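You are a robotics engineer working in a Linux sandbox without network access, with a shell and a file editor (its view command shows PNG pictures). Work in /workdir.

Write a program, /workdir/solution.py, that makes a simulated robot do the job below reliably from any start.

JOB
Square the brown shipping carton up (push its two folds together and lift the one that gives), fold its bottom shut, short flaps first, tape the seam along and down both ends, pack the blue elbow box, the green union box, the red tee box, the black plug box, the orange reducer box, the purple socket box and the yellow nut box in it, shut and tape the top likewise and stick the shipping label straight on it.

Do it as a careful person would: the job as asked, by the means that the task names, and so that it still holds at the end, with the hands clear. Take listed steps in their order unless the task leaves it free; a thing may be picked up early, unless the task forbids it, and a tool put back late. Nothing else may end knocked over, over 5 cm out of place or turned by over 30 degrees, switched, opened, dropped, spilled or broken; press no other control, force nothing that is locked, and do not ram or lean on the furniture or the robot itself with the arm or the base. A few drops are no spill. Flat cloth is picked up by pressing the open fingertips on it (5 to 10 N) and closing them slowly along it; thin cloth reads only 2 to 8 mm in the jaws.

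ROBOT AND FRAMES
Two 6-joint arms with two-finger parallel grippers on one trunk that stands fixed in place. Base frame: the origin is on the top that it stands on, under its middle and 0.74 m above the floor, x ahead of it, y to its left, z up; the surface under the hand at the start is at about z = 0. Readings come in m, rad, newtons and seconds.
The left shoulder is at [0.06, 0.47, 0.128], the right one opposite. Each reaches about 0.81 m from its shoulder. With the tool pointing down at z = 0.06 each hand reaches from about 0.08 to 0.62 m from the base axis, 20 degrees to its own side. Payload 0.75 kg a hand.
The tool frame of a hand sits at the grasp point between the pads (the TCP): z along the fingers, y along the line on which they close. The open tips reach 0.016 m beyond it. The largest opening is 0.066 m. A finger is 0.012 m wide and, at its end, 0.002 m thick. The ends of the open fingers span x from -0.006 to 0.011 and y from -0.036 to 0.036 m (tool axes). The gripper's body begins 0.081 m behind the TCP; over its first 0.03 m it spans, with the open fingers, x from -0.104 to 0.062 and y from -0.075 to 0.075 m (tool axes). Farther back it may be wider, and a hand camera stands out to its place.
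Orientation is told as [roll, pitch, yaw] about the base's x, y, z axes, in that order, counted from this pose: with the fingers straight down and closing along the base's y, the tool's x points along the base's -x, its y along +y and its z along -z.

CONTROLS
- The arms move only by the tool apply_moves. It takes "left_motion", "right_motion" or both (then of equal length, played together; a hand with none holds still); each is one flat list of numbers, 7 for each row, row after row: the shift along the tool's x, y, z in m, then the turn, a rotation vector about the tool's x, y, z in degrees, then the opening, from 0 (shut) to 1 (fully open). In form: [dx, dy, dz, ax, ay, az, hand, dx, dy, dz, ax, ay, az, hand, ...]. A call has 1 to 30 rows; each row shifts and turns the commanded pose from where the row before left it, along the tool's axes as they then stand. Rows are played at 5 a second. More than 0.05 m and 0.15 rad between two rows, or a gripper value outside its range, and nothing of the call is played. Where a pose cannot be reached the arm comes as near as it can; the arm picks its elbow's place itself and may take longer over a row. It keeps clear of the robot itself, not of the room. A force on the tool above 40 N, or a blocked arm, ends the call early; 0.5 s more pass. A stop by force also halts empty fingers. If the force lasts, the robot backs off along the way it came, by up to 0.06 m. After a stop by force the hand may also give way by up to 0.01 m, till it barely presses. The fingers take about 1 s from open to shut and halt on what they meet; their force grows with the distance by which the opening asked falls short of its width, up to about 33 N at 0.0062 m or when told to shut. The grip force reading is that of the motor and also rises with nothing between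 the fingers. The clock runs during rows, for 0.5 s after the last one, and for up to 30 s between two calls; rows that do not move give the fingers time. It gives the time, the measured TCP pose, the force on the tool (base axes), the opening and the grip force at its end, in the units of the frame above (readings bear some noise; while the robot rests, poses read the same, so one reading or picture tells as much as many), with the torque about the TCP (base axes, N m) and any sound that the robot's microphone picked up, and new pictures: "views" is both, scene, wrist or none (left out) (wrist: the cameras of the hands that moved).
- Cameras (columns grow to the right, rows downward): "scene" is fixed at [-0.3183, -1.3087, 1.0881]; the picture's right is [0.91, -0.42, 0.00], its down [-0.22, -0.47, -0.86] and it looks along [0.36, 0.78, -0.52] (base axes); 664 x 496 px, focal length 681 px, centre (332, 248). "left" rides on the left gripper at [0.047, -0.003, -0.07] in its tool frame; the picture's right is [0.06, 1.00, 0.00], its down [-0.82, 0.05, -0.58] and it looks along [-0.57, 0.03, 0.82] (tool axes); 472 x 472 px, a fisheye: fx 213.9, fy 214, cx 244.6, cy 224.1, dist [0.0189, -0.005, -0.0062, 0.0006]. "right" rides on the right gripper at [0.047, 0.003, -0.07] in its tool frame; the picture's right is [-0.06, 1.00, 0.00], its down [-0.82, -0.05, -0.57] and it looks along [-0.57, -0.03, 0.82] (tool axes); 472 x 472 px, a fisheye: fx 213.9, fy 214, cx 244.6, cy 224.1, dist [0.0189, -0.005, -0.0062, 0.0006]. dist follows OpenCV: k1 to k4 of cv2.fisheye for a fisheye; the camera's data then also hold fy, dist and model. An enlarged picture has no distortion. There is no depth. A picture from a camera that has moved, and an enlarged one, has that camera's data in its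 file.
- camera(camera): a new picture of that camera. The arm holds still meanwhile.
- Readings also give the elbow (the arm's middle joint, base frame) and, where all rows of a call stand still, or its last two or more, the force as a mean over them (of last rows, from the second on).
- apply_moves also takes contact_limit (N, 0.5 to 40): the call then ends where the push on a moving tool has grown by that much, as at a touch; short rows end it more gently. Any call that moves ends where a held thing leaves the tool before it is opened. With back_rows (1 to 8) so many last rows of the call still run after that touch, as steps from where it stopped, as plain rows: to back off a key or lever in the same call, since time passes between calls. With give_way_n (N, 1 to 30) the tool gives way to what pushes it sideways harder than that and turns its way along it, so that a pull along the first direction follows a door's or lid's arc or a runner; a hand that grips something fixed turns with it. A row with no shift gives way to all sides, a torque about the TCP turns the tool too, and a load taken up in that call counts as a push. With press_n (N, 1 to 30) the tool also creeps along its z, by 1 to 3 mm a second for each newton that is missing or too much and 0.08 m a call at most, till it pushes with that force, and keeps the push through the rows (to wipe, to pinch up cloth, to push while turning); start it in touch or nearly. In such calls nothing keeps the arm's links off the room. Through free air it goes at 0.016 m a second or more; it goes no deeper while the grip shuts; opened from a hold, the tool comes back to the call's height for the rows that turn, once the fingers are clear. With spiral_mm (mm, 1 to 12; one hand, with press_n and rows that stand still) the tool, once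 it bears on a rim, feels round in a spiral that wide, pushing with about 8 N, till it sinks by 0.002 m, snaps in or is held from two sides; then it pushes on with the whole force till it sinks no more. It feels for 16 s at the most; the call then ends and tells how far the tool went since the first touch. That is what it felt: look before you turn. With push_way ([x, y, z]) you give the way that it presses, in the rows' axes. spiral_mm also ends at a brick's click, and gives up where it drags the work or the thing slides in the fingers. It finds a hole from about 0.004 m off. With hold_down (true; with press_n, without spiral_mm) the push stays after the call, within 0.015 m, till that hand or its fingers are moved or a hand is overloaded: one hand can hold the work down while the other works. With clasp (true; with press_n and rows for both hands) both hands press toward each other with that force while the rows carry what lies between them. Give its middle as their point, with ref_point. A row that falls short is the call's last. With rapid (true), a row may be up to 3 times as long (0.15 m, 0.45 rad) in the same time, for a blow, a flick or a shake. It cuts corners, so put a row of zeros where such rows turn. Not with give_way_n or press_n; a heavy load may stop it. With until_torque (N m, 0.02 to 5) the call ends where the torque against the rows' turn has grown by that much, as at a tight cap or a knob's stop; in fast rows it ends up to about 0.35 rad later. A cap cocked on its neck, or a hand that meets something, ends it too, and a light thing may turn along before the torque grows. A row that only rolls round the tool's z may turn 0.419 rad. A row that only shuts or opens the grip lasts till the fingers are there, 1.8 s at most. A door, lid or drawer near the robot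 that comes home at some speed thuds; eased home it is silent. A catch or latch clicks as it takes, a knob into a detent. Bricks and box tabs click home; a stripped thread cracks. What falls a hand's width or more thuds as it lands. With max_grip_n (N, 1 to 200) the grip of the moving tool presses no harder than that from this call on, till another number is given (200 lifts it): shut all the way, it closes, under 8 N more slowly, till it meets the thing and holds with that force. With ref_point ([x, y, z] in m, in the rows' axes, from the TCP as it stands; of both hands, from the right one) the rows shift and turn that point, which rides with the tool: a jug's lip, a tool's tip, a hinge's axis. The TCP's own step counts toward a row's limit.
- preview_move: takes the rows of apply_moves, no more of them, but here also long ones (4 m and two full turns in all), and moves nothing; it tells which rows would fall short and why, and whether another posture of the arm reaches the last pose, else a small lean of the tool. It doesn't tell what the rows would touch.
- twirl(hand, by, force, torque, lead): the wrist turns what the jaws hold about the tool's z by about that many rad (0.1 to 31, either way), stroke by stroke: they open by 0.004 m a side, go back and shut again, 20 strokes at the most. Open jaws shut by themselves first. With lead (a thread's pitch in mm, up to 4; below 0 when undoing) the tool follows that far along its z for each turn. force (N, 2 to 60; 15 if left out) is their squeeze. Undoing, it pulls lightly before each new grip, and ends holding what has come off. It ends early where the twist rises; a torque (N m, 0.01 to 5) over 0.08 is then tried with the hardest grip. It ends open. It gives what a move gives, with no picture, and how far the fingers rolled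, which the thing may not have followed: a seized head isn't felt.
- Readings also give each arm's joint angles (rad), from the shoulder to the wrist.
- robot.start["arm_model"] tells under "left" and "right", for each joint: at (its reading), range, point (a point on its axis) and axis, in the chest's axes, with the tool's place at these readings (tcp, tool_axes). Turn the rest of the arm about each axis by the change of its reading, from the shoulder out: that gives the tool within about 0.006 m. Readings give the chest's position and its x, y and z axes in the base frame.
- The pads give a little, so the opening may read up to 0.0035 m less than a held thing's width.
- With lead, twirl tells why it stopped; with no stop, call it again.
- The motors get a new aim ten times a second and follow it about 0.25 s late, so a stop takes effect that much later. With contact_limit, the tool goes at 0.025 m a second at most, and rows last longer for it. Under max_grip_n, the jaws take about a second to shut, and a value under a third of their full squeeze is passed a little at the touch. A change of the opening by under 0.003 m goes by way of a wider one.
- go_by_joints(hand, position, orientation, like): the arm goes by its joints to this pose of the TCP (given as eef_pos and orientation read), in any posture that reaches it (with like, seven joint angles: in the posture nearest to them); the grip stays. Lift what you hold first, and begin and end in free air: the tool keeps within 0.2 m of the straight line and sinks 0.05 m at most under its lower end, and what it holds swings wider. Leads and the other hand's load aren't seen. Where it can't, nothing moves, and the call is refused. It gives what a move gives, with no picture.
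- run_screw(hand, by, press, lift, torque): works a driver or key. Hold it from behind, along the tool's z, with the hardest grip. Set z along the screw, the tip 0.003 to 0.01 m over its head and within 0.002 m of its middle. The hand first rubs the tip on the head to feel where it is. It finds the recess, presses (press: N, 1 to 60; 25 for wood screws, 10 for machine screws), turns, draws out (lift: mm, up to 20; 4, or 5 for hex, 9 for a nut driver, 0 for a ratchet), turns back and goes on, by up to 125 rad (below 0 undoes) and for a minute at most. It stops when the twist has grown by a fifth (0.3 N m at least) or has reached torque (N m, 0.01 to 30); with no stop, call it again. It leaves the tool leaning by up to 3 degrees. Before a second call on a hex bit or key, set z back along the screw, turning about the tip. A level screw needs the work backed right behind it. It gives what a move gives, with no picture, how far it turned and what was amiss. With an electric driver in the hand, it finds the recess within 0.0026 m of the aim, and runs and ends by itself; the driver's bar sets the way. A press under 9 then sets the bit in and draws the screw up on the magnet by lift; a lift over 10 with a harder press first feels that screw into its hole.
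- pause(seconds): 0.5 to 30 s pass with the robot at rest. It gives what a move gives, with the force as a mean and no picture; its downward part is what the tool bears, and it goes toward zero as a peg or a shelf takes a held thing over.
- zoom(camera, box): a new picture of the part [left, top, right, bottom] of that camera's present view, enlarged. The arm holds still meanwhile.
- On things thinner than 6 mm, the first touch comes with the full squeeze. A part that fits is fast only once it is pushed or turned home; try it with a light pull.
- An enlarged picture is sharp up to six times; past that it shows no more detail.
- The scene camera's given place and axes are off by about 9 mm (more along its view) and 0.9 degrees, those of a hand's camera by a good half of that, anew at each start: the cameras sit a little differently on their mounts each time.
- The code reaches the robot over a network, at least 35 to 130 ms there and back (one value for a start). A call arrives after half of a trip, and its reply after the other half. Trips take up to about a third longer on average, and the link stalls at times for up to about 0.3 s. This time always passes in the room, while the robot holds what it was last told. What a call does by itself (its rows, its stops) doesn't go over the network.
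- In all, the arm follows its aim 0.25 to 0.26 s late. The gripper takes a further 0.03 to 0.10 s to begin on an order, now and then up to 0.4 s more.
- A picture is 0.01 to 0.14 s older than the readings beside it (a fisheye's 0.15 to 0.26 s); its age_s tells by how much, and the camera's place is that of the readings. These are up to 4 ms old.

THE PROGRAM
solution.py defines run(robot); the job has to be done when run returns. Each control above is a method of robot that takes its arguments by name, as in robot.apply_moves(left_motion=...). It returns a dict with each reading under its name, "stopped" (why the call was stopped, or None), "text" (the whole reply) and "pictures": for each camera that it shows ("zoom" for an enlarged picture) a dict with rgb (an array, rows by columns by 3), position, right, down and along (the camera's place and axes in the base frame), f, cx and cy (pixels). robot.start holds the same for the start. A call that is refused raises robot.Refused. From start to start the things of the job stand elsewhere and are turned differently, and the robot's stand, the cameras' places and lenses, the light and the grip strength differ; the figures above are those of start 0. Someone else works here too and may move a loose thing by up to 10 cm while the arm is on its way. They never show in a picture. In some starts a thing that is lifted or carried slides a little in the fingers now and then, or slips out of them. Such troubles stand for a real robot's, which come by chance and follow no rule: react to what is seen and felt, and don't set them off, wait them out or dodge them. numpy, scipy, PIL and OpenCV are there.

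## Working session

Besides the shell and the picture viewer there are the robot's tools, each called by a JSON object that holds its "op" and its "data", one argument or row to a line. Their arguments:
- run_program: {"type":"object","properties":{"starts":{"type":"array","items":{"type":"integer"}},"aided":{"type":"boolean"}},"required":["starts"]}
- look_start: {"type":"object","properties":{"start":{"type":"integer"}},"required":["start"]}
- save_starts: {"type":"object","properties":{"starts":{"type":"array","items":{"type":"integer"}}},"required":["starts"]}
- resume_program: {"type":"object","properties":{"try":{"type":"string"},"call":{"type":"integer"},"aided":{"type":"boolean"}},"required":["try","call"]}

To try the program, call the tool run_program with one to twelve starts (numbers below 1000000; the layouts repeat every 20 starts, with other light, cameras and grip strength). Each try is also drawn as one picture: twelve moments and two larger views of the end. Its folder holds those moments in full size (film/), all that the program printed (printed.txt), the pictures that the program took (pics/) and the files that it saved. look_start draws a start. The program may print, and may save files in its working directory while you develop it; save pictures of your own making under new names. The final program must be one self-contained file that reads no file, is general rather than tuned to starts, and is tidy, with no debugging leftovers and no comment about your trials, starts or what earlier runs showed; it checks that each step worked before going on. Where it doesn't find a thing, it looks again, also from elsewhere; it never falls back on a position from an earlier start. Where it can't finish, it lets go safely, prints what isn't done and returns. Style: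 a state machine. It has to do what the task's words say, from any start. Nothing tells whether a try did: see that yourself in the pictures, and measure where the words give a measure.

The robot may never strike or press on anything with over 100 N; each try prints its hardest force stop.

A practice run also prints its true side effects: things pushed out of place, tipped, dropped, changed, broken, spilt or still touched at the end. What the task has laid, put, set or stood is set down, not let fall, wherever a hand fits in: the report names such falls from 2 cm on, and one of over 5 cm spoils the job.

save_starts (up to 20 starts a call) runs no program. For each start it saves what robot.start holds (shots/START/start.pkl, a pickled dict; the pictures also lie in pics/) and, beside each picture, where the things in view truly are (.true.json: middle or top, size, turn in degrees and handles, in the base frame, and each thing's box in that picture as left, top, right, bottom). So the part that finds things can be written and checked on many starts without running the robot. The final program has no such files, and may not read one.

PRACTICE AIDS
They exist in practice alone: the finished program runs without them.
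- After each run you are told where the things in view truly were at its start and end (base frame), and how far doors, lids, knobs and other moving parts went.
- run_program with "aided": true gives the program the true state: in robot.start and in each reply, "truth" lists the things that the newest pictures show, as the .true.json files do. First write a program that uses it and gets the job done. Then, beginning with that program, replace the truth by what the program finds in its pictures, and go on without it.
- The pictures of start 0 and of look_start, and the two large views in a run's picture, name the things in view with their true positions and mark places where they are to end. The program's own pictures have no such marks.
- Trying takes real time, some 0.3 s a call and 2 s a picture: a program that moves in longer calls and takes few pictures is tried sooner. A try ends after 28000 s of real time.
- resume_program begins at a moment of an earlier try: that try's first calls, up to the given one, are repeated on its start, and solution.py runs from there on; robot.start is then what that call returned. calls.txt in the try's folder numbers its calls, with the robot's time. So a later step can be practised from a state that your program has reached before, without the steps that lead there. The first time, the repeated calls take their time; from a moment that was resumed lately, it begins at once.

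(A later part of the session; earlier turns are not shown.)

```bash
cd /workdir; cat src/f_arms.py
```

```text
# ---------------------------------------------------------------- moving the arms

Pose = collections.namedtuple("Pose", "p R opening", defaults=(None, None, None))
TIP_AT = np.array([0.003, 0, TIP])
GUN_FLATNESS = 0.48  # carried flatter than this, the gun twists out of true by its own weight


def tip_pose(point, R, opening=None):
    """The pose that brings the middle of the fingertips to a point."""
    return Pose(point - R @ TIP_AT, R, opening)


def between(a, b, t):
    return Pose(a.p + t * (b.p - a.p), a.R @ rot(t * rotvec(a.R.T @ b.R)), b.opening)


def steps_between(a, b, step, angle):
    return max(1, int(np.ceil(max(norm(b.p - a.p) / step, norm(rotvec(a.R.T @ b.R)) / angle) - 1e-6)))


def joint_leg(a, b, step):
    """Postures from a to b; where the wrist straightens, it alone moves, since its roll is not defined there."""
    corners = [a, b]
    if a[4] * b[4] < 0:
        straight, bend = a + (b - a) * a[4] / (a[4] - b[4]), np.eye(6)[4] * np.sign(a[4])
        corners = [a, straight + min(0.2, abs(a[4])) * bend, straight - min(0.2, abs(b[4])) * bend, b]
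    parts = [np.linspace(u, v, int(np.abs((v - u) * [2, 2, 1.7, 0.9, 1, 0.7]).max() / step) + 2)[1:]
             for u, v in zip(corners, corners[1:])]
    return np.vstack(parts)


class Room:
    """What one arm has to keep clear of."""

    def __init__(self, arms, hand, ignore=(), touch=(), other=True):
        """Things, or (thing, part) pairs, can be ignored; those to touch concern all but the fingers and their load."""
        belief, self.hand = arms.belief, hand
        self.opening = max(arms.opening[hand], arms.width(hand))
        self.carried, self.base = arms.carried(hand), belief.base(hand)
        solids, self.touched = ARM_BASE[hand] + ARM_BASE[OTHER[hand]] + POLE + arms.keep_out, []
        for name in belief.things():
            if name not in belief.holder and name not in ignore:
                own = [solid for i, solid in enumerate(belief.solids([name])) if (name, i) not in ignore]
                self.touched += range(len(solids), len(solids) + len(own)) if name in touch else []
                solids = solids + own
        self.halves = np.array([solid.half for solid, _, _ in solids])
        self.axes = np.hstack([R for _, R, _ in solids])
        self.origins = np.concatenate([p @ R for _, R, p in solids])
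        self.walls, self.guard, self.has_gun = arms.walls, arms.guard, belief.held_by(hand) == "gun"
        self.other = arms.balls(OTHER[hand])[None] if other else None

    def balls(self, q, opening=None):
        balls = arm_balls(self.hand, q, self.opening if opening is None else opening, self.carried)
        balls[..., :3] = balls[..., :3] @ self.base[0].T + self.base[1]
        return balls

    def guard_gaps(self, balls):
        """The robot will not bring a hand into a cylinder round its own shoulder."""
        balls = balls[:, UPPER_BALLS:LOAD.start]
        away = balls[..., :3] - SHOULDER[self.hand]
        outside = np.stack([np.linalg.norm(away[..., :2], axis=2) - self.guard, away[..., 2]], axis=2)
        return (distance_outside(outside) - balls[..., 3]).min(axis=1)

    def gaps(self, q, opening=None, on_bench=False):
        """The least free space round the arm in each of an array of true postures."""
        balls = self.balls(q, opening)
        centres, radii = balls[..., :3], balls[..., 3]
        outside = np.abs(centres @ self.axes - self.origins).reshape(*radii.shape, -1, 3) - self.halves
        gaps = distance_outside(outside) - radii[..., None]
        gaps[:, :UPPER_BALLS, :len(ARM_BASE[self.hand])] = 1
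        gaps[:, :, :2 * len(ARM_BASE[self.hand]) + len(POLE)] -= 0.008
        gaps[:, FINGERS, self.touched] = gaps[:, LOAD, self.touched] = 1
        above = centres[..., 2] - radii
        if on_bench:
            above[:, FINGERS] = above[:, LOAD] = 1
        least = [gaps.min(axis=(1, 2)), above.min(axis=1),
                 ((self.walls - centres[..., :2]).min(axis=2) - radii).min(axis=1),
                 ball_gaps(balls[:, :ARM_BALLS - 2], balls[:, ARM_BALLS:]), self.guard_gaps(balls)]
        if self.has_gun and not on_bench:
            flatness = np.abs(unit(centres[:, -1] - centres[:, -2])[:, 2])
            least.append(0.022 + 0.15 * (GUN_FLATNESS - flatness))
        if self.other is not None:
            least.append(ball_gaps(balls, self.other))
        return np.min(least, axis=0)

    def route(self, start, goal, rng):
        """Corners of a clear path in joint space (a two-sided random tree, then shortened), or None."""
        end_gaps = self.gaps(np.array([start, goal]))

        def clear(a, b):
            q = joint_leg(a, b, 0.07)
            needed = np.minimum.reduce([np.full(len(q), 0.022)] + [
                gap - 0.002 + 0.03 * np.abs(q - end).max(axis=1) for end, gap in zip((start, goal), end_gaps)])
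            return all((self.gaps(q[k::3]) >= needed[k::3]).all() for k in range(min(3, len(q))))

        def branch(tree, k):
            return (branch(tree, tree[k][1]) if k else []) + [tree[k][0]]

        def nearest(tree, q):
            return int(np.argmin([np.abs(node - q).sum() for node, _ in tree]))

        if clear(start, goal):
            return [start, goal]
        trees = [[(start, 0)], [(goal, 0)]]
        for k in range(700):
            tree, far = trees[k % 2], trees[1 - k % 2]
            aim = start + (goal - start) * rng.random() + rng.normal(size=6) * [0.5, 0.4, 0.4, 0.7, 0.7, 0.9] * (0.6 + k / 250)
            parent = nearest(tree, aim)
            stride = aim - tree[parent][0]
            q = tree[parent][0] + stride * min(1, rng.choice([0.25, 0.6, 1.5]) / np.abs(stride).max())
            if joint_margin(q) < 0.08 or q[2] < 0.35 or abs(q[4]) < 0.2 or not clear(tree[parent][0], q):
                continue
            tree.append((q, parent))
            joint = nearest(far, q)
            if clear(q, far[joint][0]):
                path = branch(tree, len(tree) - 1) + branch(far, joint)[::-1]
                return self.shorten(path[::-1] if k % 2 else path, clear)
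        return None

    @staticmethod
    def shorten(path, clear):
        short, i = [path[0]], 0
        while i < len(path) - 1:
            i = next(j for j in range(len(path) - 1, i, -1) if j == i + 1 or clear(path[i], path[j]))
            short.append(path[i])
        for _ in range(2):
            for i in range(1, len(short) - 1):
                q = (2 * short[i] + short[i - 1] + short[i + 1]) / 4
                if abs(q[4]) > 0.2 and clear(short[i - 1], q) and clear(q, short[i + 1]):
                    short[i] = q
        return short


Choice = collections.namedtuple("Choice", "score start postures openings option")


class Arms:
    """Moves the true hands: the reading errors and the joints' lag are allowed for."""

    def __init__(self, robot, belief):
        self.robot, self.belief, self.reply = robot, belief, robot.start
        self.rng = np.random.default_rng(0)
        self.walls, self.guard, self.keep_out = np.array([0.665, 0.585]), 0.115, []
        self.opening = {h: min(FULL_OPENING, self.reply[h + "_width"]) for h in HANDS}
        self.command, self.aim, self.way, self.adrift = {}, {}, {}, set()
        self.heard, self.held_width, self.shunned = "", {}, []
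        self.take(self.reply)
        for h in HANDS:
            self.start_from_reading(h)

    def take(self, reply):
        self.reply = {k: v for k, v in reply.items() if k != "pictures"}
        self.heard += reply.get("text") or ""
        for h in HANDS:
            joints = read_joints(reply, h)
            exact = inverse(h, *read_pose(reply, h), joints)
            self.belief.note_posture(h, joints if exact is None or np.abs(exact - joints).max() > 0.02 else exact)
            self.belief.set(h + " fingers", [max(0, reply[h + "_width"])], [0.0003])

    def settle(self, hand, picture):
        """A hand camera's picture tells where the arm has come to rest."""
        R = frame(picture["along"], np.array(picture["down"], float)) @ CAMERA_AXES[hand].T
        q = inverse(hand, np.array(picture["position"]) - R @ CAMERA_AT[hand], R, self.belief.read[hand])
        if q is not None and np.abs(q - self.belief.read[hand]).max() < 0.2:
            self.belief.note_posture(hand, q)

    def start_from_reading(self, hand):
        self.command[hand] = read_pose(self.reply, hand)
        self.aim[hand], self.way[hand] = self.belief.read[hand].copy(), np.zeros(6)
        self.adrift.add(hand)

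    def width(self, hand):
        return self.reply[hand + "_width"]

    def posture(self, hand):
        """The true posture that an arm aims at."""
        return self.aim[hand] + self.belief.joint_error(hand, self.aim[hand])

    def pose_of(self, hand, q):
        p, R = forward(hand, q)
        base_R, base_p = self.belief.base(hand)
        return Pose(base_R @ p + base_p, base_R @ R, self.opening[hand])

    def pose(self, hand):
        return self.pose_of(hand, self.posture(hand))

    def held_back(self, hand):
        """Where the TCP is less where it aims: a few millimetres in free air, more against something."""
        return forward(hand, self.belief.read[hand])[0] - forward(hand, self.aim[hand])[0]

    def postures_for(self, hand, pose):
        base_R, base_p = self.belief.base(hand)
        return postures(hand, (pose.p - base_p) @ base_R, base_R.T @ pose.R)

    def solve(self, hand, pose, near):
        q = min(self.postures_for(hand, pose), key=lambda q: np.abs(q - near).sum(), default=None)
        return None if q is None or np.abs(q - near).max() > 1.6 else q

    def carried(self, hand):
        """Balls round what a hand holds, in its tool frame."""
        balls = []
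        for name, holder in self.belief.holder.items():
            if holder == hand and name in CARRIED_BALLS:
                state, own = self.belief[name], CARRIED_BALLS[name]
                balls.append(np.column_stack([state[:3] + own[:, :3] @ attitude(state).T, own[:, 3]]))
        return balls

    def balls(self, hand):
        balls = arm_balls(hand, self.belief.true_joints(hand), self.width(hand), self.carried(hand))[0]
        base_R, base_p = self.belief.base(hand)
        balls[:, :3] = balls[:, :3] @ base_R.T + base_p
        return balls

    def limit_margin(self, hand, q):
        """Room to the joints' limits, to a stretched elbow and, with the gun, to what the shoulder can lift."""
        q = np.atleast_2d(q) - self.belief[hand][OFFSET]
        margins = [joint_margin(q).min(), q[:, 2].min() - 0.3]
        if self.belief.held_by(hand) == "gun":
            margins.append(0.2 * (SHOULDER_TORQUE - gravity_torques(hand, q, MASS["gun"])[:, 1].max()))
        return min(margins)

    def rate(self, hand, options, room, count, least=0.001):
        """So many of the best usable ways to play one of the options (cost, poses, ...), the best first."""
        hopes, choices, here = [], [], self.posture(hand)
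        for option in options:
            cost, poses = option[:2]
            for path in self.postures_for(hand, Pose(np.array([pose.p for pose in poses]), np.array([pose.R for pose in poses]))):
                margin = min(self.limit_margin(hand, path), np.abs(path[:, 4]).min() - 0.06)
                if margin > 0.03 and np.abs(np.diff(path, axis=0)).max(initial=0) < 1.6:
                    failed = sum(ramp(np.abs(path - q).max(axis=1).min(), 0.6, 0.15) for h, q in self.shunned if h == hand)
                    hopes.append((min(margin / 0.2, 1), cost + 0.01 * np.abs(path[0] - here).sum() + 0.2 * failed, path, option))
        for ease, cost, path, option in sorted(hopes, key=lambda hope: hope[1] - hope[0]):
            if len(choices) >= count and choices[count - 1].score >= ease - cost:
                break
            openings = np.array([pose.opening or 0.0 for pose in option[1]])
            if self.belief.held_by(hand):
                openings = np.maximum(openings, self.width(hand))
            gap = room.gaps(path, openings, on_bench=True).min()
            if gap > least:
                choices.append(Choice(min(ease, gap / 0.02) - cost, path[0], path, openings, option))
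                choices.sort(key=lambda choice: -choice.score)
        return choices[:count]

    def choose(self, options, ignore=(), touch=(), other=True):
        """The best choice for each hand that has options; two hands' poses are paired off and must stay apart."""
        def rank(pair):
            scores = [choice.score for choice, _ in pair]
            return min(scores) + 0.3 * max(scores)

        alone, choices, solid = len(options) == 1, {}, slice(LOAD.start if "label" in self.belief.holder else None)
        for h in sorted(options, reverse=True):
            room = Room(self, h, ignore, touch, other=other and alone)
            choices[h] = [(choice, room.balls(choice.postures, choice.openings)[:, solid])
                          for choice in self.rate(h, options[h], room, 1 if alone else 10)]
            if not choices[h]:
                raise NoWay(f"the {h} arm has no way to do this")
            if alone:
                return {h: choices[h][0][0]}
        best = -np.inf, None
        for pair in sorted(itertools.product(*(choices[h] for h in HANDS)), key=rank, reverse=True):
            gap = ball_gaps(*(balls for _, balls in pair)).min() if rank(pair) + 0.6 > best[0] else 0
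            if gap > 0:
                best = max(best, (rank(pair) + 0.6 * min(1, gap / 0.015), pair), key=lambda scored: scored[0])
        if best[1] is None:
            raise NoWay("the arms have no way to do this together")
        return {h: choice for h, (choice, _) in zip(HANDS, best[1])}

    def play(self, plans, **options):
        """Run rows of (true posture, opening) for one or both hands. Tells whether they ran to their end."""
        count = max(len(plan) for plan in plans.values())
        rows, ways = [], {h: self.way[h] for h in plans}
        last = {h: (Pose(*self.command[h]), self.aim[h]) for h in plans}
        for k in range(count):
            row = {}
            for h, plan in plans.items():
                q, opening = plan[min(k, len(plan) - 1)]
                aim = q - self.belief.joint_error(h, q - self.belief[h][OFFSET])
                ways[h] = np.clip(ways[h] + (aim - last[h][1]) / 0.002, -1, 1)
                lag = joint_lag(gravity_torques(h, aim, self.belief.load[h]), ways[h])
                row[h] = Pose(*forward(h, aim - lag), opening), aim, ways[h]
            parts = max(steps_between(last[h][0], row[h][0], 0.047, 0.145) for h in plans)
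            rows += [{h: (between(last[h][0], row[h][0], i / parts), *row[h][1:]) for h in plans}
                     for i in range(1, parts + 1)]
            last = row
        for first in range(0, len(rows), 30):
            motions = {h + "_motion": [] for h in plans}
            for row in rows[first:first + 30]:
                for h, (pose, self.aim[h], self.way[h]) in row.items():
                    p, R = self.command[h]
                    numbers = np.r_[(pose.p - p) @ R, rotvec(R.T @ pose.R) / DEG, np.clip(pose.opening / FULL_OPENING, 0, 1)]
                    motions[h + "_motion"] += np.round(numbers, 7).tolist()
                    self.command[h], self.opening[h] = pose[:2], pose.opening
            self.take(self.robot.apply_moves(views="none", **motions, **options))
            astray = [h for h in plans if norm(self.held_back(h)) > 0.06
                      or np.abs(self.belief.read[h] - self.aim[h]).max() > 0.6]
            if self.reply["stopped"] or astray:
                for h in HANDS if self.reply["stopped"] else plans:
                    self.start_from_reading(h)
                self.check_loads()
                return False
        self.check_loads()
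        return True

    def hold(self, name, hand, spread):
        self.belief.take_up(name, hand, spread)
        self.held_width[hand] = self.width(hand)

    def check_loads(self):
        for h in HANDS:
            name = self.belief.held_by(h)
            if name and self.width(h) < self.held_width[h] - 0.012:
                raise Slipped(name)

    def follow(self, step=0.02, must=True, **paths):
        """Move on straight lines through true poses; both hands' lists are played stage by stage together."""
        now = {h: self.pose(h) for h in paths}
        near = {h: self.posture(h) for h in paths}
        plans = {h: [] for h in paths}
        for stage in itertools.zip_longest(*paths.values(), fillvalue=Pose()):
            goals = {h: Pose(*(old if new is None else new for old, new in zip(now[h], pose)))
                     for h, pose in zip(paths, stage)}
            count = max(steps_between(now[h], goals[h], step, 0.04 + 3.5 * step) for h in paths)
            for h in paths:
                for i in range(1, count + 1):
                    pose = between(now[h], goals[h], i / count)
                    near[h] = self.solve(h, pose, near[h])
                    if near[h] is None or joint_margin(near[h] - self.belief[h][OFFSET]) < 0.012:
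                        raise Trouble(f"the {h} arm cannot follow the path")
                    plans[h].append((near[h], pose.opening))
            now = goals
        done = self.play(plans)
        if must and not done:
            raise Trouble("a move was stopped: " + str(self.reply["stopped"]))
        return done

    def shun_postures(self):
        """What has just failed is better tried from other postures."""
        self.shunned += [(h, self.posture(h)) for h in HANDS]

    def learn_from_jam(self, hand):
        """A hand that falls short next to its own shoulder has to stay farther from it."""
        room = Room(self, hand)
        gap = room.guard_gaps(room.balls(self.posture(hand)))[0]
        if gap < 0.015:
            self.guard += max(gap, 0) + 0.004

    def grip(self, **openings):
        self.play({h: [(self.posture(h), opening)] * 2 for h, opening in openings.items()})

    def pause(self, seconds):
        self.take(self.robot.pause(seconds=seconds))

    def regain(self, hand):
        """After a stop the robot's own aim is not known exactly; this sets it anew."""
        q = self.aim[hand]
        p, R = forward(hand, q - joint_lag(gravity_torques(hand, q, self.belief.load[hand]), np.zeros(6)))
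        state = as_state(p, R @ FINGERS_DOWN)
        like = np.insert(q * ([-1, 1, 1, -1, 1, -1] if hand == "left" else 1), 2, 0)
        try:
            self.take(self.robot.go_by_joints(hand=hand, position=p.tolist(), orientation=state[[4, 5, 3]].tolist(),
                                              like=like.tolist()))
        except self.robot.Refused:
            return
        self.command[hand] = p, R
        self.adrift.discard(hand)
        if self.reply["stopped"]:
            self.start_from_reading(hand)

    def rows_along(self, hand, path, pace):
        dense = np.vstack([path[:1]] + [joint_leg(a, b, 0.02) for a, b in zip(path, path[1:])])
        elbow, _, tcp, frames = links(hand, dense)
        turned = np.linalg.norm(np.diff(frames[5], axis=0), axis=(1, 2)) / np.sqrt(2)
        effort = np.max([np.linalg.norm(np.diff(tcp, axis=0), axis=1) / 0.04, turned / 0.135,
                         np.abs(np.diff(dense, axis=0)).max(axis=1) / 0.19], axis=0) / pace
        clock = np.r_[0, np.cumsum(effort)]
        count = int(clock[-1]) + 2
        speed = np.minimum(1, np.minimum(np.arange(count), np.arange(count)[::-1]) * 0.6 + 0.5)
        times = np.cumsum(speed) / speed.sum() * clock[-1]
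        return np.column_stack([np.interp(times, clock, column) for column in dense.T])

    def travel(self, pace=1.0, ignore=(), **goals):
        """Bring one or both arms to true postures by planned paths that touch nothing."""
        for attempt in range(3):
            for h in goals:
                if h in self.adrift and Room(self, h, ignore).gaps(self.posture(h))[0] > 0.012:
                    self.regain(h)
            if all(self.run_plan(plan) for plan in self.plan(goals, pace, ignore)):
                short = [h for h in goals if norm(self.held_back(h)) > 0.012 + 0.03 * self.belief.load[h]]
                if not short:
                    return
                for h in short:
                    self.start_from_reading(h)
        raise Trouble("an arm did not arrive")

    def run_plan(self, plan):
        """Play rows of postures. Arms that meet something go back a little the way they came."""
        plan = {h: np.vstack([self.posture(h), rows]) for h, rows in plan.items()}
        done = self.play({h: [(q, self.opening[h]) for q in rows[1:]] for h, rows in plan.items()})
        stopped = self.reply["stopped"]
        if stopped:
            reached = {h: np.abs(rows - self.posture(h)).sum(axis=1).argmin() for h, rows in plan.items()}
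            self.play({h: [(q, self.opening[h]) for q in plan[h][:max(k, 1)][::-1][:4]] for h, k in reached.items()})
            if "upper arm" in stopped:
                self.walls[1] -= 0.01
            raise Trouble("an arm met something on its way")
        return done

    def plan(self, goals, pace, ignore):
        """Rows for the arms in turn, or for both at once where they stay well apart."""
        for order in itertools.permutations(goals):
            plans, rooms = {}, {}
            for h in order:
                rooms[h] = Room(self, h, ignore)
                if plans:
                    rooms[h].other = rooms[OTHER[h]].balls(goals[OTHER[h]])
                path = rooms[h].route(self.posture(h), goals[h], self.rng)
                if path is None:
                    break
                plans[h] = self.rows_along(h, np.array(path), pace)
            else:
                if len(plans) == 2:
                    k = np.arange(max(len(rows) for rows in plans.values()))
                    gaps = ball_gaps(*(rooms[h].balls(plans[h][np.minimum(k, len(plans[h]) - 1)]) for h in HANDS))
                    if gaps.min() >= min(0.04, gaps[0], gaps[-1]):
                        return [plans]
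                return [{h: plans[h]} for h in order]
        raise NoPath("no clear path")
```

```bash
cd /workdir; cat src/k_squaring.py; cat src/y_job.py
```

```text
# ---------------------------------------------------------------- squaring the carton up

FLAT_LENGTH, FLAT_DEPTH = LENGTH + WIDTH, 2 * ON_FLAPS
STILL_FLAT, RAISED, OVERFOLD, SQUARE_ENOUGH = 8, 80, 55, 75
POP_FORCE, WRIST_YIELD, SLIDING_LAG = 23.0, 0.45, 0.008


def placed(points, place):
    """Points of the carton's frame, for a place (x, y, azimuth in degrees)."""
    return points @ turn(2, place[2] * DEG).T + [place[0], place[1], 0]


def place_of(state):
    return np.array([state[0], state[1], state[3] / DEG])


def tipped(flat, angle):
    """The state of the flat carton with its right fold lifted, but not opened."""
    state = flat.copy()
    state[[2, 5]] += FLAT_LENGTH / 2 * np.sin(angle * DEG), -angle * DEG
    return state


def standing_carton(place, upright, long=0, short=0, skew=np.pi / 2):
    """The state of the carton on its shut bottom, or else bottom up on its straight top flaps."""
    return np.r_[place[:2], ON_BOTTOM if upright else ON_FLAPS, place[2] * DEG, 0, 0, skew,
                 np.array([long, short] * 2 + [90 * upright] * 4) * DEG]


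def carton_noise(shift=0.0, yaw=0.0, skew=0.0, upper=(0, 0, 0, 0), tilt=0.0, lift=0.0):
    return np.r_[shift, shift, lift, np.array([yaw, tilt, tilt, skew, *upper]) * DEG]


class Squaring(Carrying):
    def obstacles(self):
        return self.belief.solids([n for n in ("feeder", "leaflet", "gun") if n in self.belief
                                   and n not in self.belief.holder]) + FIXTURES

    def work_plots(self):
        return [plot(np.r_[self.goal_place[:2], 0], (self.goal_place[2] + turned) * DEG, 0.36, 0.2) for turned in (0, 45, 90, 135)]

    def flat_plots(self, place):
        """The bench that is needed for sliding the flat carton to a place and for the left hand beside it."""
        start = place_of(self.belief["carton"])
        stops = [start + t * (place - start) for t in (0.25, 0.6, 1)]
        plots = [plot(np.r_[stop[:2], 0], stop[2] * DEG, FLAT_LENGTH + 0.012, FLAT_DEPTH + 0.012) for stop in stops]
        return plots + [plot(placed(-(FLAT_LENGTH / 2 + 0.06) * X, place), place[2] * DEG, 0.13, 0.05)]

    def flat_place(self):
        """Where the flat carton is best opened: near where it lies, with room for both hands at its folds."""
        belief, obstacles = self.belief, self.obstacles()
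        start, outline = place_of(belief["carton"]), rim(FLAT_LENGTH, FLAT_DEPTH, 0.008)
        boxes = np.array([belief.pose(name)[0] for name in BOXES])
        now = gaps_to(placed(outline, start), obstacles).min()
        ranked = []
        for place in [start, *map(np.array, itertools.product((0.27, 0.3, 0.33), np.arange(0, 0.25, 0.02), range(-110, -69, 10)))]:
            gaps = [gaps_to(placed(outline, start + t * (place - start)), obstacles).min() for t in (0.2, 0.5, 1)]
            beside = gaps_to(placed(np.array([[FLAT_LENGTH / 2 + 0.08, 0, 0.05]]), place), obstacles)[0]
            if min(gaps) > min(now, 0.008) - 0.002 and gaps[2] > 0.012 and beside > 0.03:
                moved = norm((place - start) / [0.2, 0.2, 50])
                ranked.append((moved + 0.5 * (moved > 0) + 0.25 * (gaps_to(boxes, self.flat_plots(place)) < 0.03).sum(), place))
        best = None
        for cost, place in sorted(ranked, key=lambda r: r[0])[:120]:
            if best is not None and cost > best[0]:
                break
            flat = lying_carton(place, place[2] * DEG, FOLDED_FLAT)
            opened = lying_carton(placed(-WIDTH / 2 * X, place), place[2] * DEG, 85 * DEG)
            score = self.score(lambda h, *v: self.squaring(h, *v, flat), self.FLIPS, ("carton", *BOXES))
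            if score < 0:
                continue
            cost += 2.5 * (max(0, 0.75 - score) + np.clip(0.6 - self.ease_of_standing_up(opened), 0, 0.5))
            if best is None or cost < best[0]:
                best = cost, place
        if best is None:
            raise Trouble("there is no room to open the carton")
        return best[1]

    def sliding(self, hand, lean, roll, goal):
        start = place_of(self.belief["carton"])

        def at(t, z):
            place = start + t * (goal - start)
            R = turn(2, place[2] * DEG) @ turn(1, -lean * SIDE[hand] * DEG) @ turn(2, roll * DEG) @ FINGERS_DOWN
            return tip_pose(placed(np.array([-0.105 * SIDE[hand], 0, z]), place), R, 0.03)

        top, beyond = 2 * CARD + 0.001, 1 + SLIDING_LAG / max(0.005, norm((goal - start) * [1, 1, 0.105 * DEG]))
        return {"hover": [at(0, 0.08)], "down": [at(0, 0.03), at(0, top)],
                "slide": [at(t, top) for t in (0.5, beyond, 1)], "leave": [at(1, 0.08)]}

    def slide_flat(self, goal):
        """Drag the flat carton with both hands' fingertips pressed on it."""
        arms = self.arms
        variants = [(abs(lean - 15) / 100, lean, roll, goal) for lean in (15, 0, 25) for roll in (0, 180, 90, -90)]
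        script = self.prepare("carton", self.sliding, dict.fromkeys(HANDS, variants))
        script.run("down")
        self.bear_down(HANDS, 0.0035)
        sunk = {h: arms.pose(h).p[2] - script.stages[h]["down"][-1].p[2] for h in HANDS}
        state = self.belief["carton"]
        way = norm(goal[:2] - state[:2])
        self.belief.loosen("carton", carton_noise(0.005 + 0.1 * way, 3))
        state[[0, 1, 3]] = goal * [1, 1, DEG]
        arms.follow(step=0.01, **{h: [pose._replace(p=pose.p + sunk[h] * Z) for pose in script.stages[h]["slide"]] for h in HANDS})
        script.run("leave", step=0.025)
        self.inspect("carton")

    def make_room(self):
        """Carry boxes aside and slide the flat carton to where both of its folds can be reached."""
        for slides_left in (3, 2, 1, 0):
            goal = self.flat_place()
            self.clear_boxes(self.flat_plots(goal) + self.work_plots())
            if not slides_left or norm((place_of(self.belief["carton"]) - goal) / [0.01, 0.008, 4]) < 1:
                return
            self.slide_flat(goal)

    FLIPS = dict.fromkeys(HANDS, [(0, False), (0, True)])

    def squaring(self, hand, flip, state=None, height=0.008, push=0.012, bench=0.0):
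        """The left fingertips stand as a stop at one fold; the right ones push the other fold and lift it."""
        state = self.belief["carton"] if state is None else state
        u = heading(state[3] / DEG)
        left_fold = state[:3] * FLAT - (LENGTH + WIDTH * np.cos(state[SKEW])) / 2 * u + bench * Z
        pivot = left_fold + (LENGTH - 0.007) * u
        R = rolled(frame(heading(state[3] / DEG + 90 - 90 * SIDE[hand], 55), -u), flip)

        def at(origin, along, z):
            return tip_pose(origin + along * u + z * Z, R, 0.0)

        def arc(radius, angles):
            return [at(pivot, radius * np.cos(a * DEG), radius * np.sin(a * DEG)) for a in angles]

        if hand == "left":
            over = arc(LENGTH + 0.001, 180 - np.linspace(0, OVERFOLD, 9))
            return {"hover": [at(left_fold, -0.012, 0.07)], "down": [at(left_fold, -0.008, 0.02), at(left_fold, -0.008, 0.0)],
                    "over": over[1:-1], "farther": over[-1:], "back": over[-2::-1], "leave": [at(left_fold, -0.035, 0.07), at(left_fold, -0.03, 0.15)]}
        fold = pivot + WIDTH * np.cos(state[SKEW]) * u
        upright = arc(0.143, [RAISED])[0]
        pressed = height + WRIST_YIELD * push
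        return {"hover": [at(fold, 0.025, 0.07)], "down": [at(fold, 0.025, 0.02), at(fold, 0.025, 0.0)],
                "meet": [at(fold, 0.025, height + 0.003), at(fold, 0.025, height), at(fold, 0.001, height)],
                "push": [at(fold, -push, pressed)],
                "lift": [at(fold, -push - d, pressed + z) for d, z in ((0.001, 0.012), (0.003, 0.028), (0.006, 0.04))],
                "undo": [at(fold, -0.002, height + 0.01), at(fold, 0.007, height + 0.002), at(fold, 0.025, height + 0.002)],
                "raise": arc(0.143, (30, 45, 60, 70)), "brace": [upright], "over": [], "farther": [], "back": [],
                "away": [upright._replace(p=upright.p + 0.05 * u)],
                "leave": [upright._replace(p=upright.p + 0.06 * u + 0.04 * Z)]}

    def expect_lying(self, left_fold, skew, doubt):
        """The carton lies on its front wall, opened to about this angle."""
        belief = self.belief
        yaw = belief["carton"][3]

        def state(angle):
            return lying_carton(left_fold + (LENGTH + WIDTH * np.cos(angle * DEG)) / 2 * heading(yaw / DEG), yaw, angle * DEG)

        belief.set("carton", state(skew), np.r_[carton_noise(0.004, 2, 0.5, [0.5] * 4, 0.3, 0.001), np.full(4, 0.01)])
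        belief.stretch("carton", (state(skew + doubt) - state(skew - doubt)) / 2)
        self.eyes.doubts = [state(angle) for angle in (2, 25, 50, RAISED)]
        return state

    def pop(self, variants, bench, left_fold):
        """Push the folds together and lift the right one, with the fingertips at one height after another."""
        flat = self.belief["carton"].copy()
        for height in (0.008, 0.0062, 0.0097, 0.0045):
            push = 0.012
            for stages in (("meet", "push"), ("push",), ("push",)):
                script = self.script(lambda h, flip: self.squaring(h, flip, flat, height, push, bench[h]), variants)
                script.run(*stages, step=0.005)
                lacking = POP_FORCE - self.arms.reply["right_contact_force"] @ heading(flat[3] / DEG)
                if lacking < 2 or push >= 0.028:
                    break
                push = min(0.028, push + lacking / 1000)
            script.run("lift", step=0.005)
            lying = self.expect_lying(left_fold, 18, 5)
            self.glance("carton", ["right"], guesses=[lying(9), tipped(lying(2), 3), tipped(lying(2), 6)])
            if self.belief["carton"][SKEW] > STILL_FLAT * DEG:
                return script
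            script.run("undo", step=0.008)
            self.expect_lying(left_fold, 2, 1)
        raise Trouble("the fold did not give")

    def square(self):
        """Push the folds together, lift the one that gives, and bend the walls past square so that they stay."""
        arms, belief = self.arms, self.belief
        script = self.prepare("carton", self.squaring, self.FLIPS)
        script.run("down")
        self.bear_down(HANDS, 0.002)
        bench = {h: (arms.pose(h).p + arms.pose(h).R @ TIP_AT + arms.held_back(h))[2] for h in HANDS}
        left_fold = (arms.pose("left").p + arms.pose("left").R @ TIP_AT) * FLAT
        if belief["carton"][SKEW] < STILL_FLAT * DEG:
            script = self.pop(script.variants, bench, left_fold)
        self.expect_lying(left_fold, RAISED, 10)
        script.run("raise", step=0.01)
        for hold in (0.5, 30, 0.5):
            script.run("brace", "over")
            if norm(arms.held_back("left")) < 0.015:
                script.run("farther", step=0.005, must=False)
            arms.pause(hold)
            script.run("back", "away")
            if hold > 1:
                lying = self.expect_lying(left_fold, RAISED, 6)
                match = self.glance("carton", HANDS, guesses=[lying(65)])
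                if match.confirms("carton") and belief["carton"][SKEW] > 81 * DEG:
                    break
        script.run("leave", step=0.025)
        lying = self.expect_lying(left_fold, RAISED, 6)
        self.inspect("carton", guesses=[lying(angle) for angle in (2, 30, 50, 65)])
        if belief["carton"][SKEW] < SQUARE_ENOUGH * DEG:
            raise Trouble("the carton did not stay square")

    PINCHES = {"left": [(abs(slant - 45) / 60, flip, slant) for flip in (False, True) for slant in (45, 55, 35, 65, 72)]}

    def standing_up(self, hand, flip, slant, state=None):
        """Pinch the uppermost of the near flaps and swing the carton up onto its far flaps."""
        state = self.belief["carton"] if state is None else state
        goal, skew = self.goal_place, state[SKEW]
        grip = np.array([WIDTH / 2 * np.cos(skew) - 0.025, WIDTH / 2 * np.sin(skew) + CARD / 2, LONG_HINGE + 0.044])
        foot = np.array([0, -state[2], -ON_FLAPS])
        first = state[:3] + attitude(state) @ foot
        last = placed(foot * FLAT, goal)

        def at(t, lift, opening, back=0.0):
            R = turn(2, state[3] + t * wrap(goal[2] * DEG - state[3])) @ turn(0, (1 - t) * np.pi / 2)
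            dip = 8 * DEG * max(0, 1 - 3 * t)
            fingers = np.array([np.cos(slant * DEG), -np.sin(dip), -np.sin(slant * DEG)])
            tool_R = R @ rolled(frame(fingers, Y), flip)
            return Pose(first + t * (last - first) + lift * Z + R @ (grip - foot) - back * tool_R[:, 2], tool_R, opening)

        return {"hover": [at(0, 0, 0.05, 0.085)], "in": [at(0, 0, 0.05)],
                "swing": [at(t, 0.02, 0.0) for t in np.arange(1, 10) / 9], "down": [at(1, -0.001, 0.0)],
                "open": [at(1, 0, 0.045)] * 2, "leave": [at(1, 0.03, 0.045, 0.07)]}

    def ease_of_standing_up(self, state):
        return self.score(lambda hand, *variant: self.standing_up(hand, *variant, state), self.PINCHES, ("carton", *BOXES))

    def stand_up(self):
        arms, belief = self.arms, self.belief
        self.rest("right")
        script = self.prepare("carton", self.standing_up, self.PINCHES, ignore=[("carton", i) for i in range(12)])
        script.run("in", step=0.02, slack=0.008)
        arms.grip(left=0.0)
        if not 0.001 < arms.width("left") < 0.007:
            arms.grip(left=0.05)
            raise Trouble("the flap was missed")
        lying = belief["carton"].copy()
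        standing = standing_carton(self.goal_place, False, skew=lying[SKEW])
        belief.set("carton", standing, np.r_[carton_noise(0.008, 5, 4, [2] * 4, 0.3, 0.001), np.full(4, 0.02)])
        self.eyes.doubts = [lying]
        script.run("swing", step=0.02)
        script.run("down", "open", "leave", step=0.015)
        self.inspect("carton")
        if abs(belief["carton"][4]) > 10 * DEG:
            raise Trouble("the carton does not stand")


# ---------------------------------------------------------------- the job

class Job(Labelling):
    """A state machine: each state does one step, checks it, and names the next state."""

    TRIES = 5
    ROUNDS = collections.defaultdict(lambda: 8, fold=24, recover=60)

    def __init__(self, robot):
        super().__init__(robot)
        self.state = self.resumed = "survey"
        self.failures, self.rounds = collections.Counter(), collections.Counter()
        self.side, self.taped, self.dropped = "bottom", set(), set()
        self.packed, self.goal_place = self.eyes.stowed, WORK_PLACE
        self.gun_home = self.gun_left_at = None
        self.cramped = False
        self.open_steps = ["square the carton", "fold the bottom", "tape the bottom", "pack the boxes",
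                           "fold the top", "tape the top", "stick the label on straight and flat"]

    def tick_off(self, step):
        if step in self.open_steps:
            self.open_steps.remove(step)

    def do_survey(self):
        self.survey()
        return "make_room"

    def do_make_room(self):
        self.goal_place = self.choose_place(("fold", "tape"), False)
        self.make_room()
        return "square"

    def do_square(self):
        if self.belief["carton"][SKEW] < SQUARE_ENOUGH * DEG:
            self.square()
        return "stand_up"

    def do_stand_up(self):
        if abs(self.belief["carton"][4]) > 10 * DEG:
            self.suit_lying_carton()
            self.stand_up()
        self.tick_off("square the carton")
        return "fold"

    def do_fold(self):
        if self.folded():
            self.tick_off(f"fold the {self.side}")
            self.suit_carton_to("tape")
            return "take_gun"
        self.suit_carton_to("fold", "tape")
        self.fold_next()
        return "fold"

    def do_take_gun(self):
        self.pick_gun()
        return "tape"

    def do_tape(self):
        if "gun" not in self.belief.holder:
            return "take_gun"
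        self.tape()
        self.taped.add(self.side)
        return "return_gun"

    def do_return_gun(self):
        if "gun" not in self.belief.holder:
            self.pick_gun()
        self.put_gun_back()
        if not self.gun_is_home() and self.rounds[self.task()] < 3:
            return "return_gun"
        return "check_tape" if self.side in self.taped else "fold"

    def do_check_tape(self):
        if self.tape_holds():
            self.tick_off(f"tape the {self.side}")
        elif self.failures[self.task()] < 2:
            self.taped.discard(self.side)
            self.eyes.sealed = False
            raise Trouble("the tape has gaps", then="fold")
        return "turn_over" if self.side == "bottom" else "take_label"

    def do_turn_over(self):
        if not self.upright():
            self.goal_place = self.choose_place(("fold", "tape", "pack"), True, (1, -1))
            self.carry_carton(self.goal_place, (1, -1))
            return "turn_over"
        self.side, self.eyes.sealed = "top", False
        self.eyes.floors = (0, CARTON_FLOOR, CARTON_FLOOR + BOX_SIZE[2])
        return "splay"

    def do_splay(self):
        self.suit_carton_to("fold", "tape", "pack")
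        self.bend_long(-85, SPLAYED, hold=10)
        if self.folds()[0].max() > -30:
            raise Trouble("the long flaps do not stay open")
        self.rest("right")
        return "pack"

    def do_pack(self):
        name = next((name for name in BOXES if name not in self.packed), None)
        if name is None:
            self.tick_off("pack the boxes")
            self.belief.absent.update(BOXES)
            return "fold"
        if not self.in_carton(name):
            self.pack_box(name)
        if self.in_carton(name):
            self.packed.append(name)
        return "pack"

    def do_reopen(self):
        """The left hand has found no way into the carton: see to its flaps and its place anew."""
        if self.belief.held_by("left"):
            self.park_box(self.belief.held_by("left"), self.carton_plots())
        self.expect_flaps(SPLAYED, SPLAYED, 0, doubt=10)
        self.inspect("carton")
        self.suit_carton_to("pack", "fold")
        return "splay"

    def do_take_label(self):
        self.pick_label()
        return "stick_label"

    def do_stick_label(self):
        if "label" in self.belief.holder:
            self.stick_label()
        return "smooth_label"

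    def do_smooth_label(self):
        if "label" in self.eyes.unsure:
            self.inspect("label")
        self.smooth_label()
        askew, lifted = self.label_faults()
        if lifted > 0.005 and self.rounds[self.task()] < 3:
            return "smooth_label"
        if askew < 8 and lifted < 0.008:
            self.tick_off("stick the label on straight and flat")
        return "finish"

    def do_finish(self):
        self.rest(*HANDS)
        return "done"

    def do_recover(self):
        """Get the hands clear after trouble, and doubt what they may have pushed."""
        if "carton" in self.belief:
            self.belief.loosen("carton", carton_noise(0.005, 3))
            self.eyes.unsure.add("carton")
        for h in HANDS:
            if not self.belief.held_by(h) and self.arms.width(h) > self.arms.opening[h] + 0.0015:
                self.arms.grip(**{h: min(FULL_OPENING, self.arms.width(h) + 0.015)})
        for h in HANDS:
            if Room(self.arms, h).gaps(self.arms.posture(h))[0] < 0.03:
                self.withdraw(h)
        return self.resumed

    def do_give_up(self):
        """Lay down what the hands hold, and take them away."""
        for hand in HANDS:
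            with contextlib.suppress(Trouble, self.robot.Refused):
                if self.belief.held_by(hand) == "gun":
                    self.put_gun_back()
                elif self.belief.held_by(hand) in BOXES:
                    self.park_box(self.belief.held_by(hand), self.carton_plots())
            with contextlib.suppress(Trouble, self.robot.Refused):
                if self.belief.held_by(hand):
                    self.lay_down(self.belief.held_by(hand), hand)
        for hand in HANDS:
            with contextlib.suppress(Trouble, self.robot.Refused):
                self.rest(hand)
        return "done"

    def task(self):
        return self.state, self.side, len(self.packed)

    def lose(self, name):
        """A thing has fallen; it may lie anywhere, any way up."""
        self.belief.let_go(name, JUST_FOUND)
        self.belief[name][2] = min(self.belief[name][2], 0.03)
        self.dropped.add(name)
        self.eyes.unsure.add(name)
        self.eyes.tumbled.add(name)

    def after(self, trouble):
        """The state that follows trouble."""
        print(f"{self.state}: {trouble}")
        if isinstance(trouble, Slipped):
            self.lose(trouble.name)
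        if self.state == "recover":
            return self.resumed
        self.cramped = isinstance(trouble, NoWay) and self.state in ("fold", "splay", "tape")
        self.failures[self.task()] += 1
        if not isinstance(trouble, (NoWay, Slipped)):
            self.arms.shun_postures()
        tries = self.TRIES * (2 if self.state == "fold" else 1)
        self.resumed = self.retry_from(trouble) if self.failures[self.task()] < tries else "give_up"
        return "recover"

    def retry_from(self, trouble):
        no_way = isinstance(trouble, NoWay)
        if self.state == "tape" and "gun" in self.belief.holder:
            return "return_gun"
        if self.state == "square" and no_way and self.belief["carton"][SKEW] < STILL_FLAT * DEG:
            return "make_room"
        if self.state == "pack" and no_way and self.belief.held_by("left"):
            return "reopen"
        return getattr(trouble, "then", None) or self.state

    def step(self):
        self.rounds[self.task()] += 1
        if self.rounds[self.task()] > self.ROUNDS[self.state]:
            self.state = "give_up"
        try:
            if "carton" in self.eyes.unsure and self.state not in ("survey", "recover", "return_gun", "give_up"):
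                self.inspect("carton", [h for h in HANDS if not self.belief.held_by(h)], self.eyes.doubts)
            following = getattr(self, "do_" + self.state)()
            if self.state != "recover":
                self.arms.shunned.clear()
            self.state = following
        except (Trouble, self.robot.Refused) as trouble:
            self.state = self.after(trouble)

    def run(self):
        while self.state != "done":
            self.step()
        print("Not done: " + ", ".join(self.open_steps) if self.open_steps else "The carton is packed, sealed and labelled.")


def run(robot):
    Job(robot).run()
```

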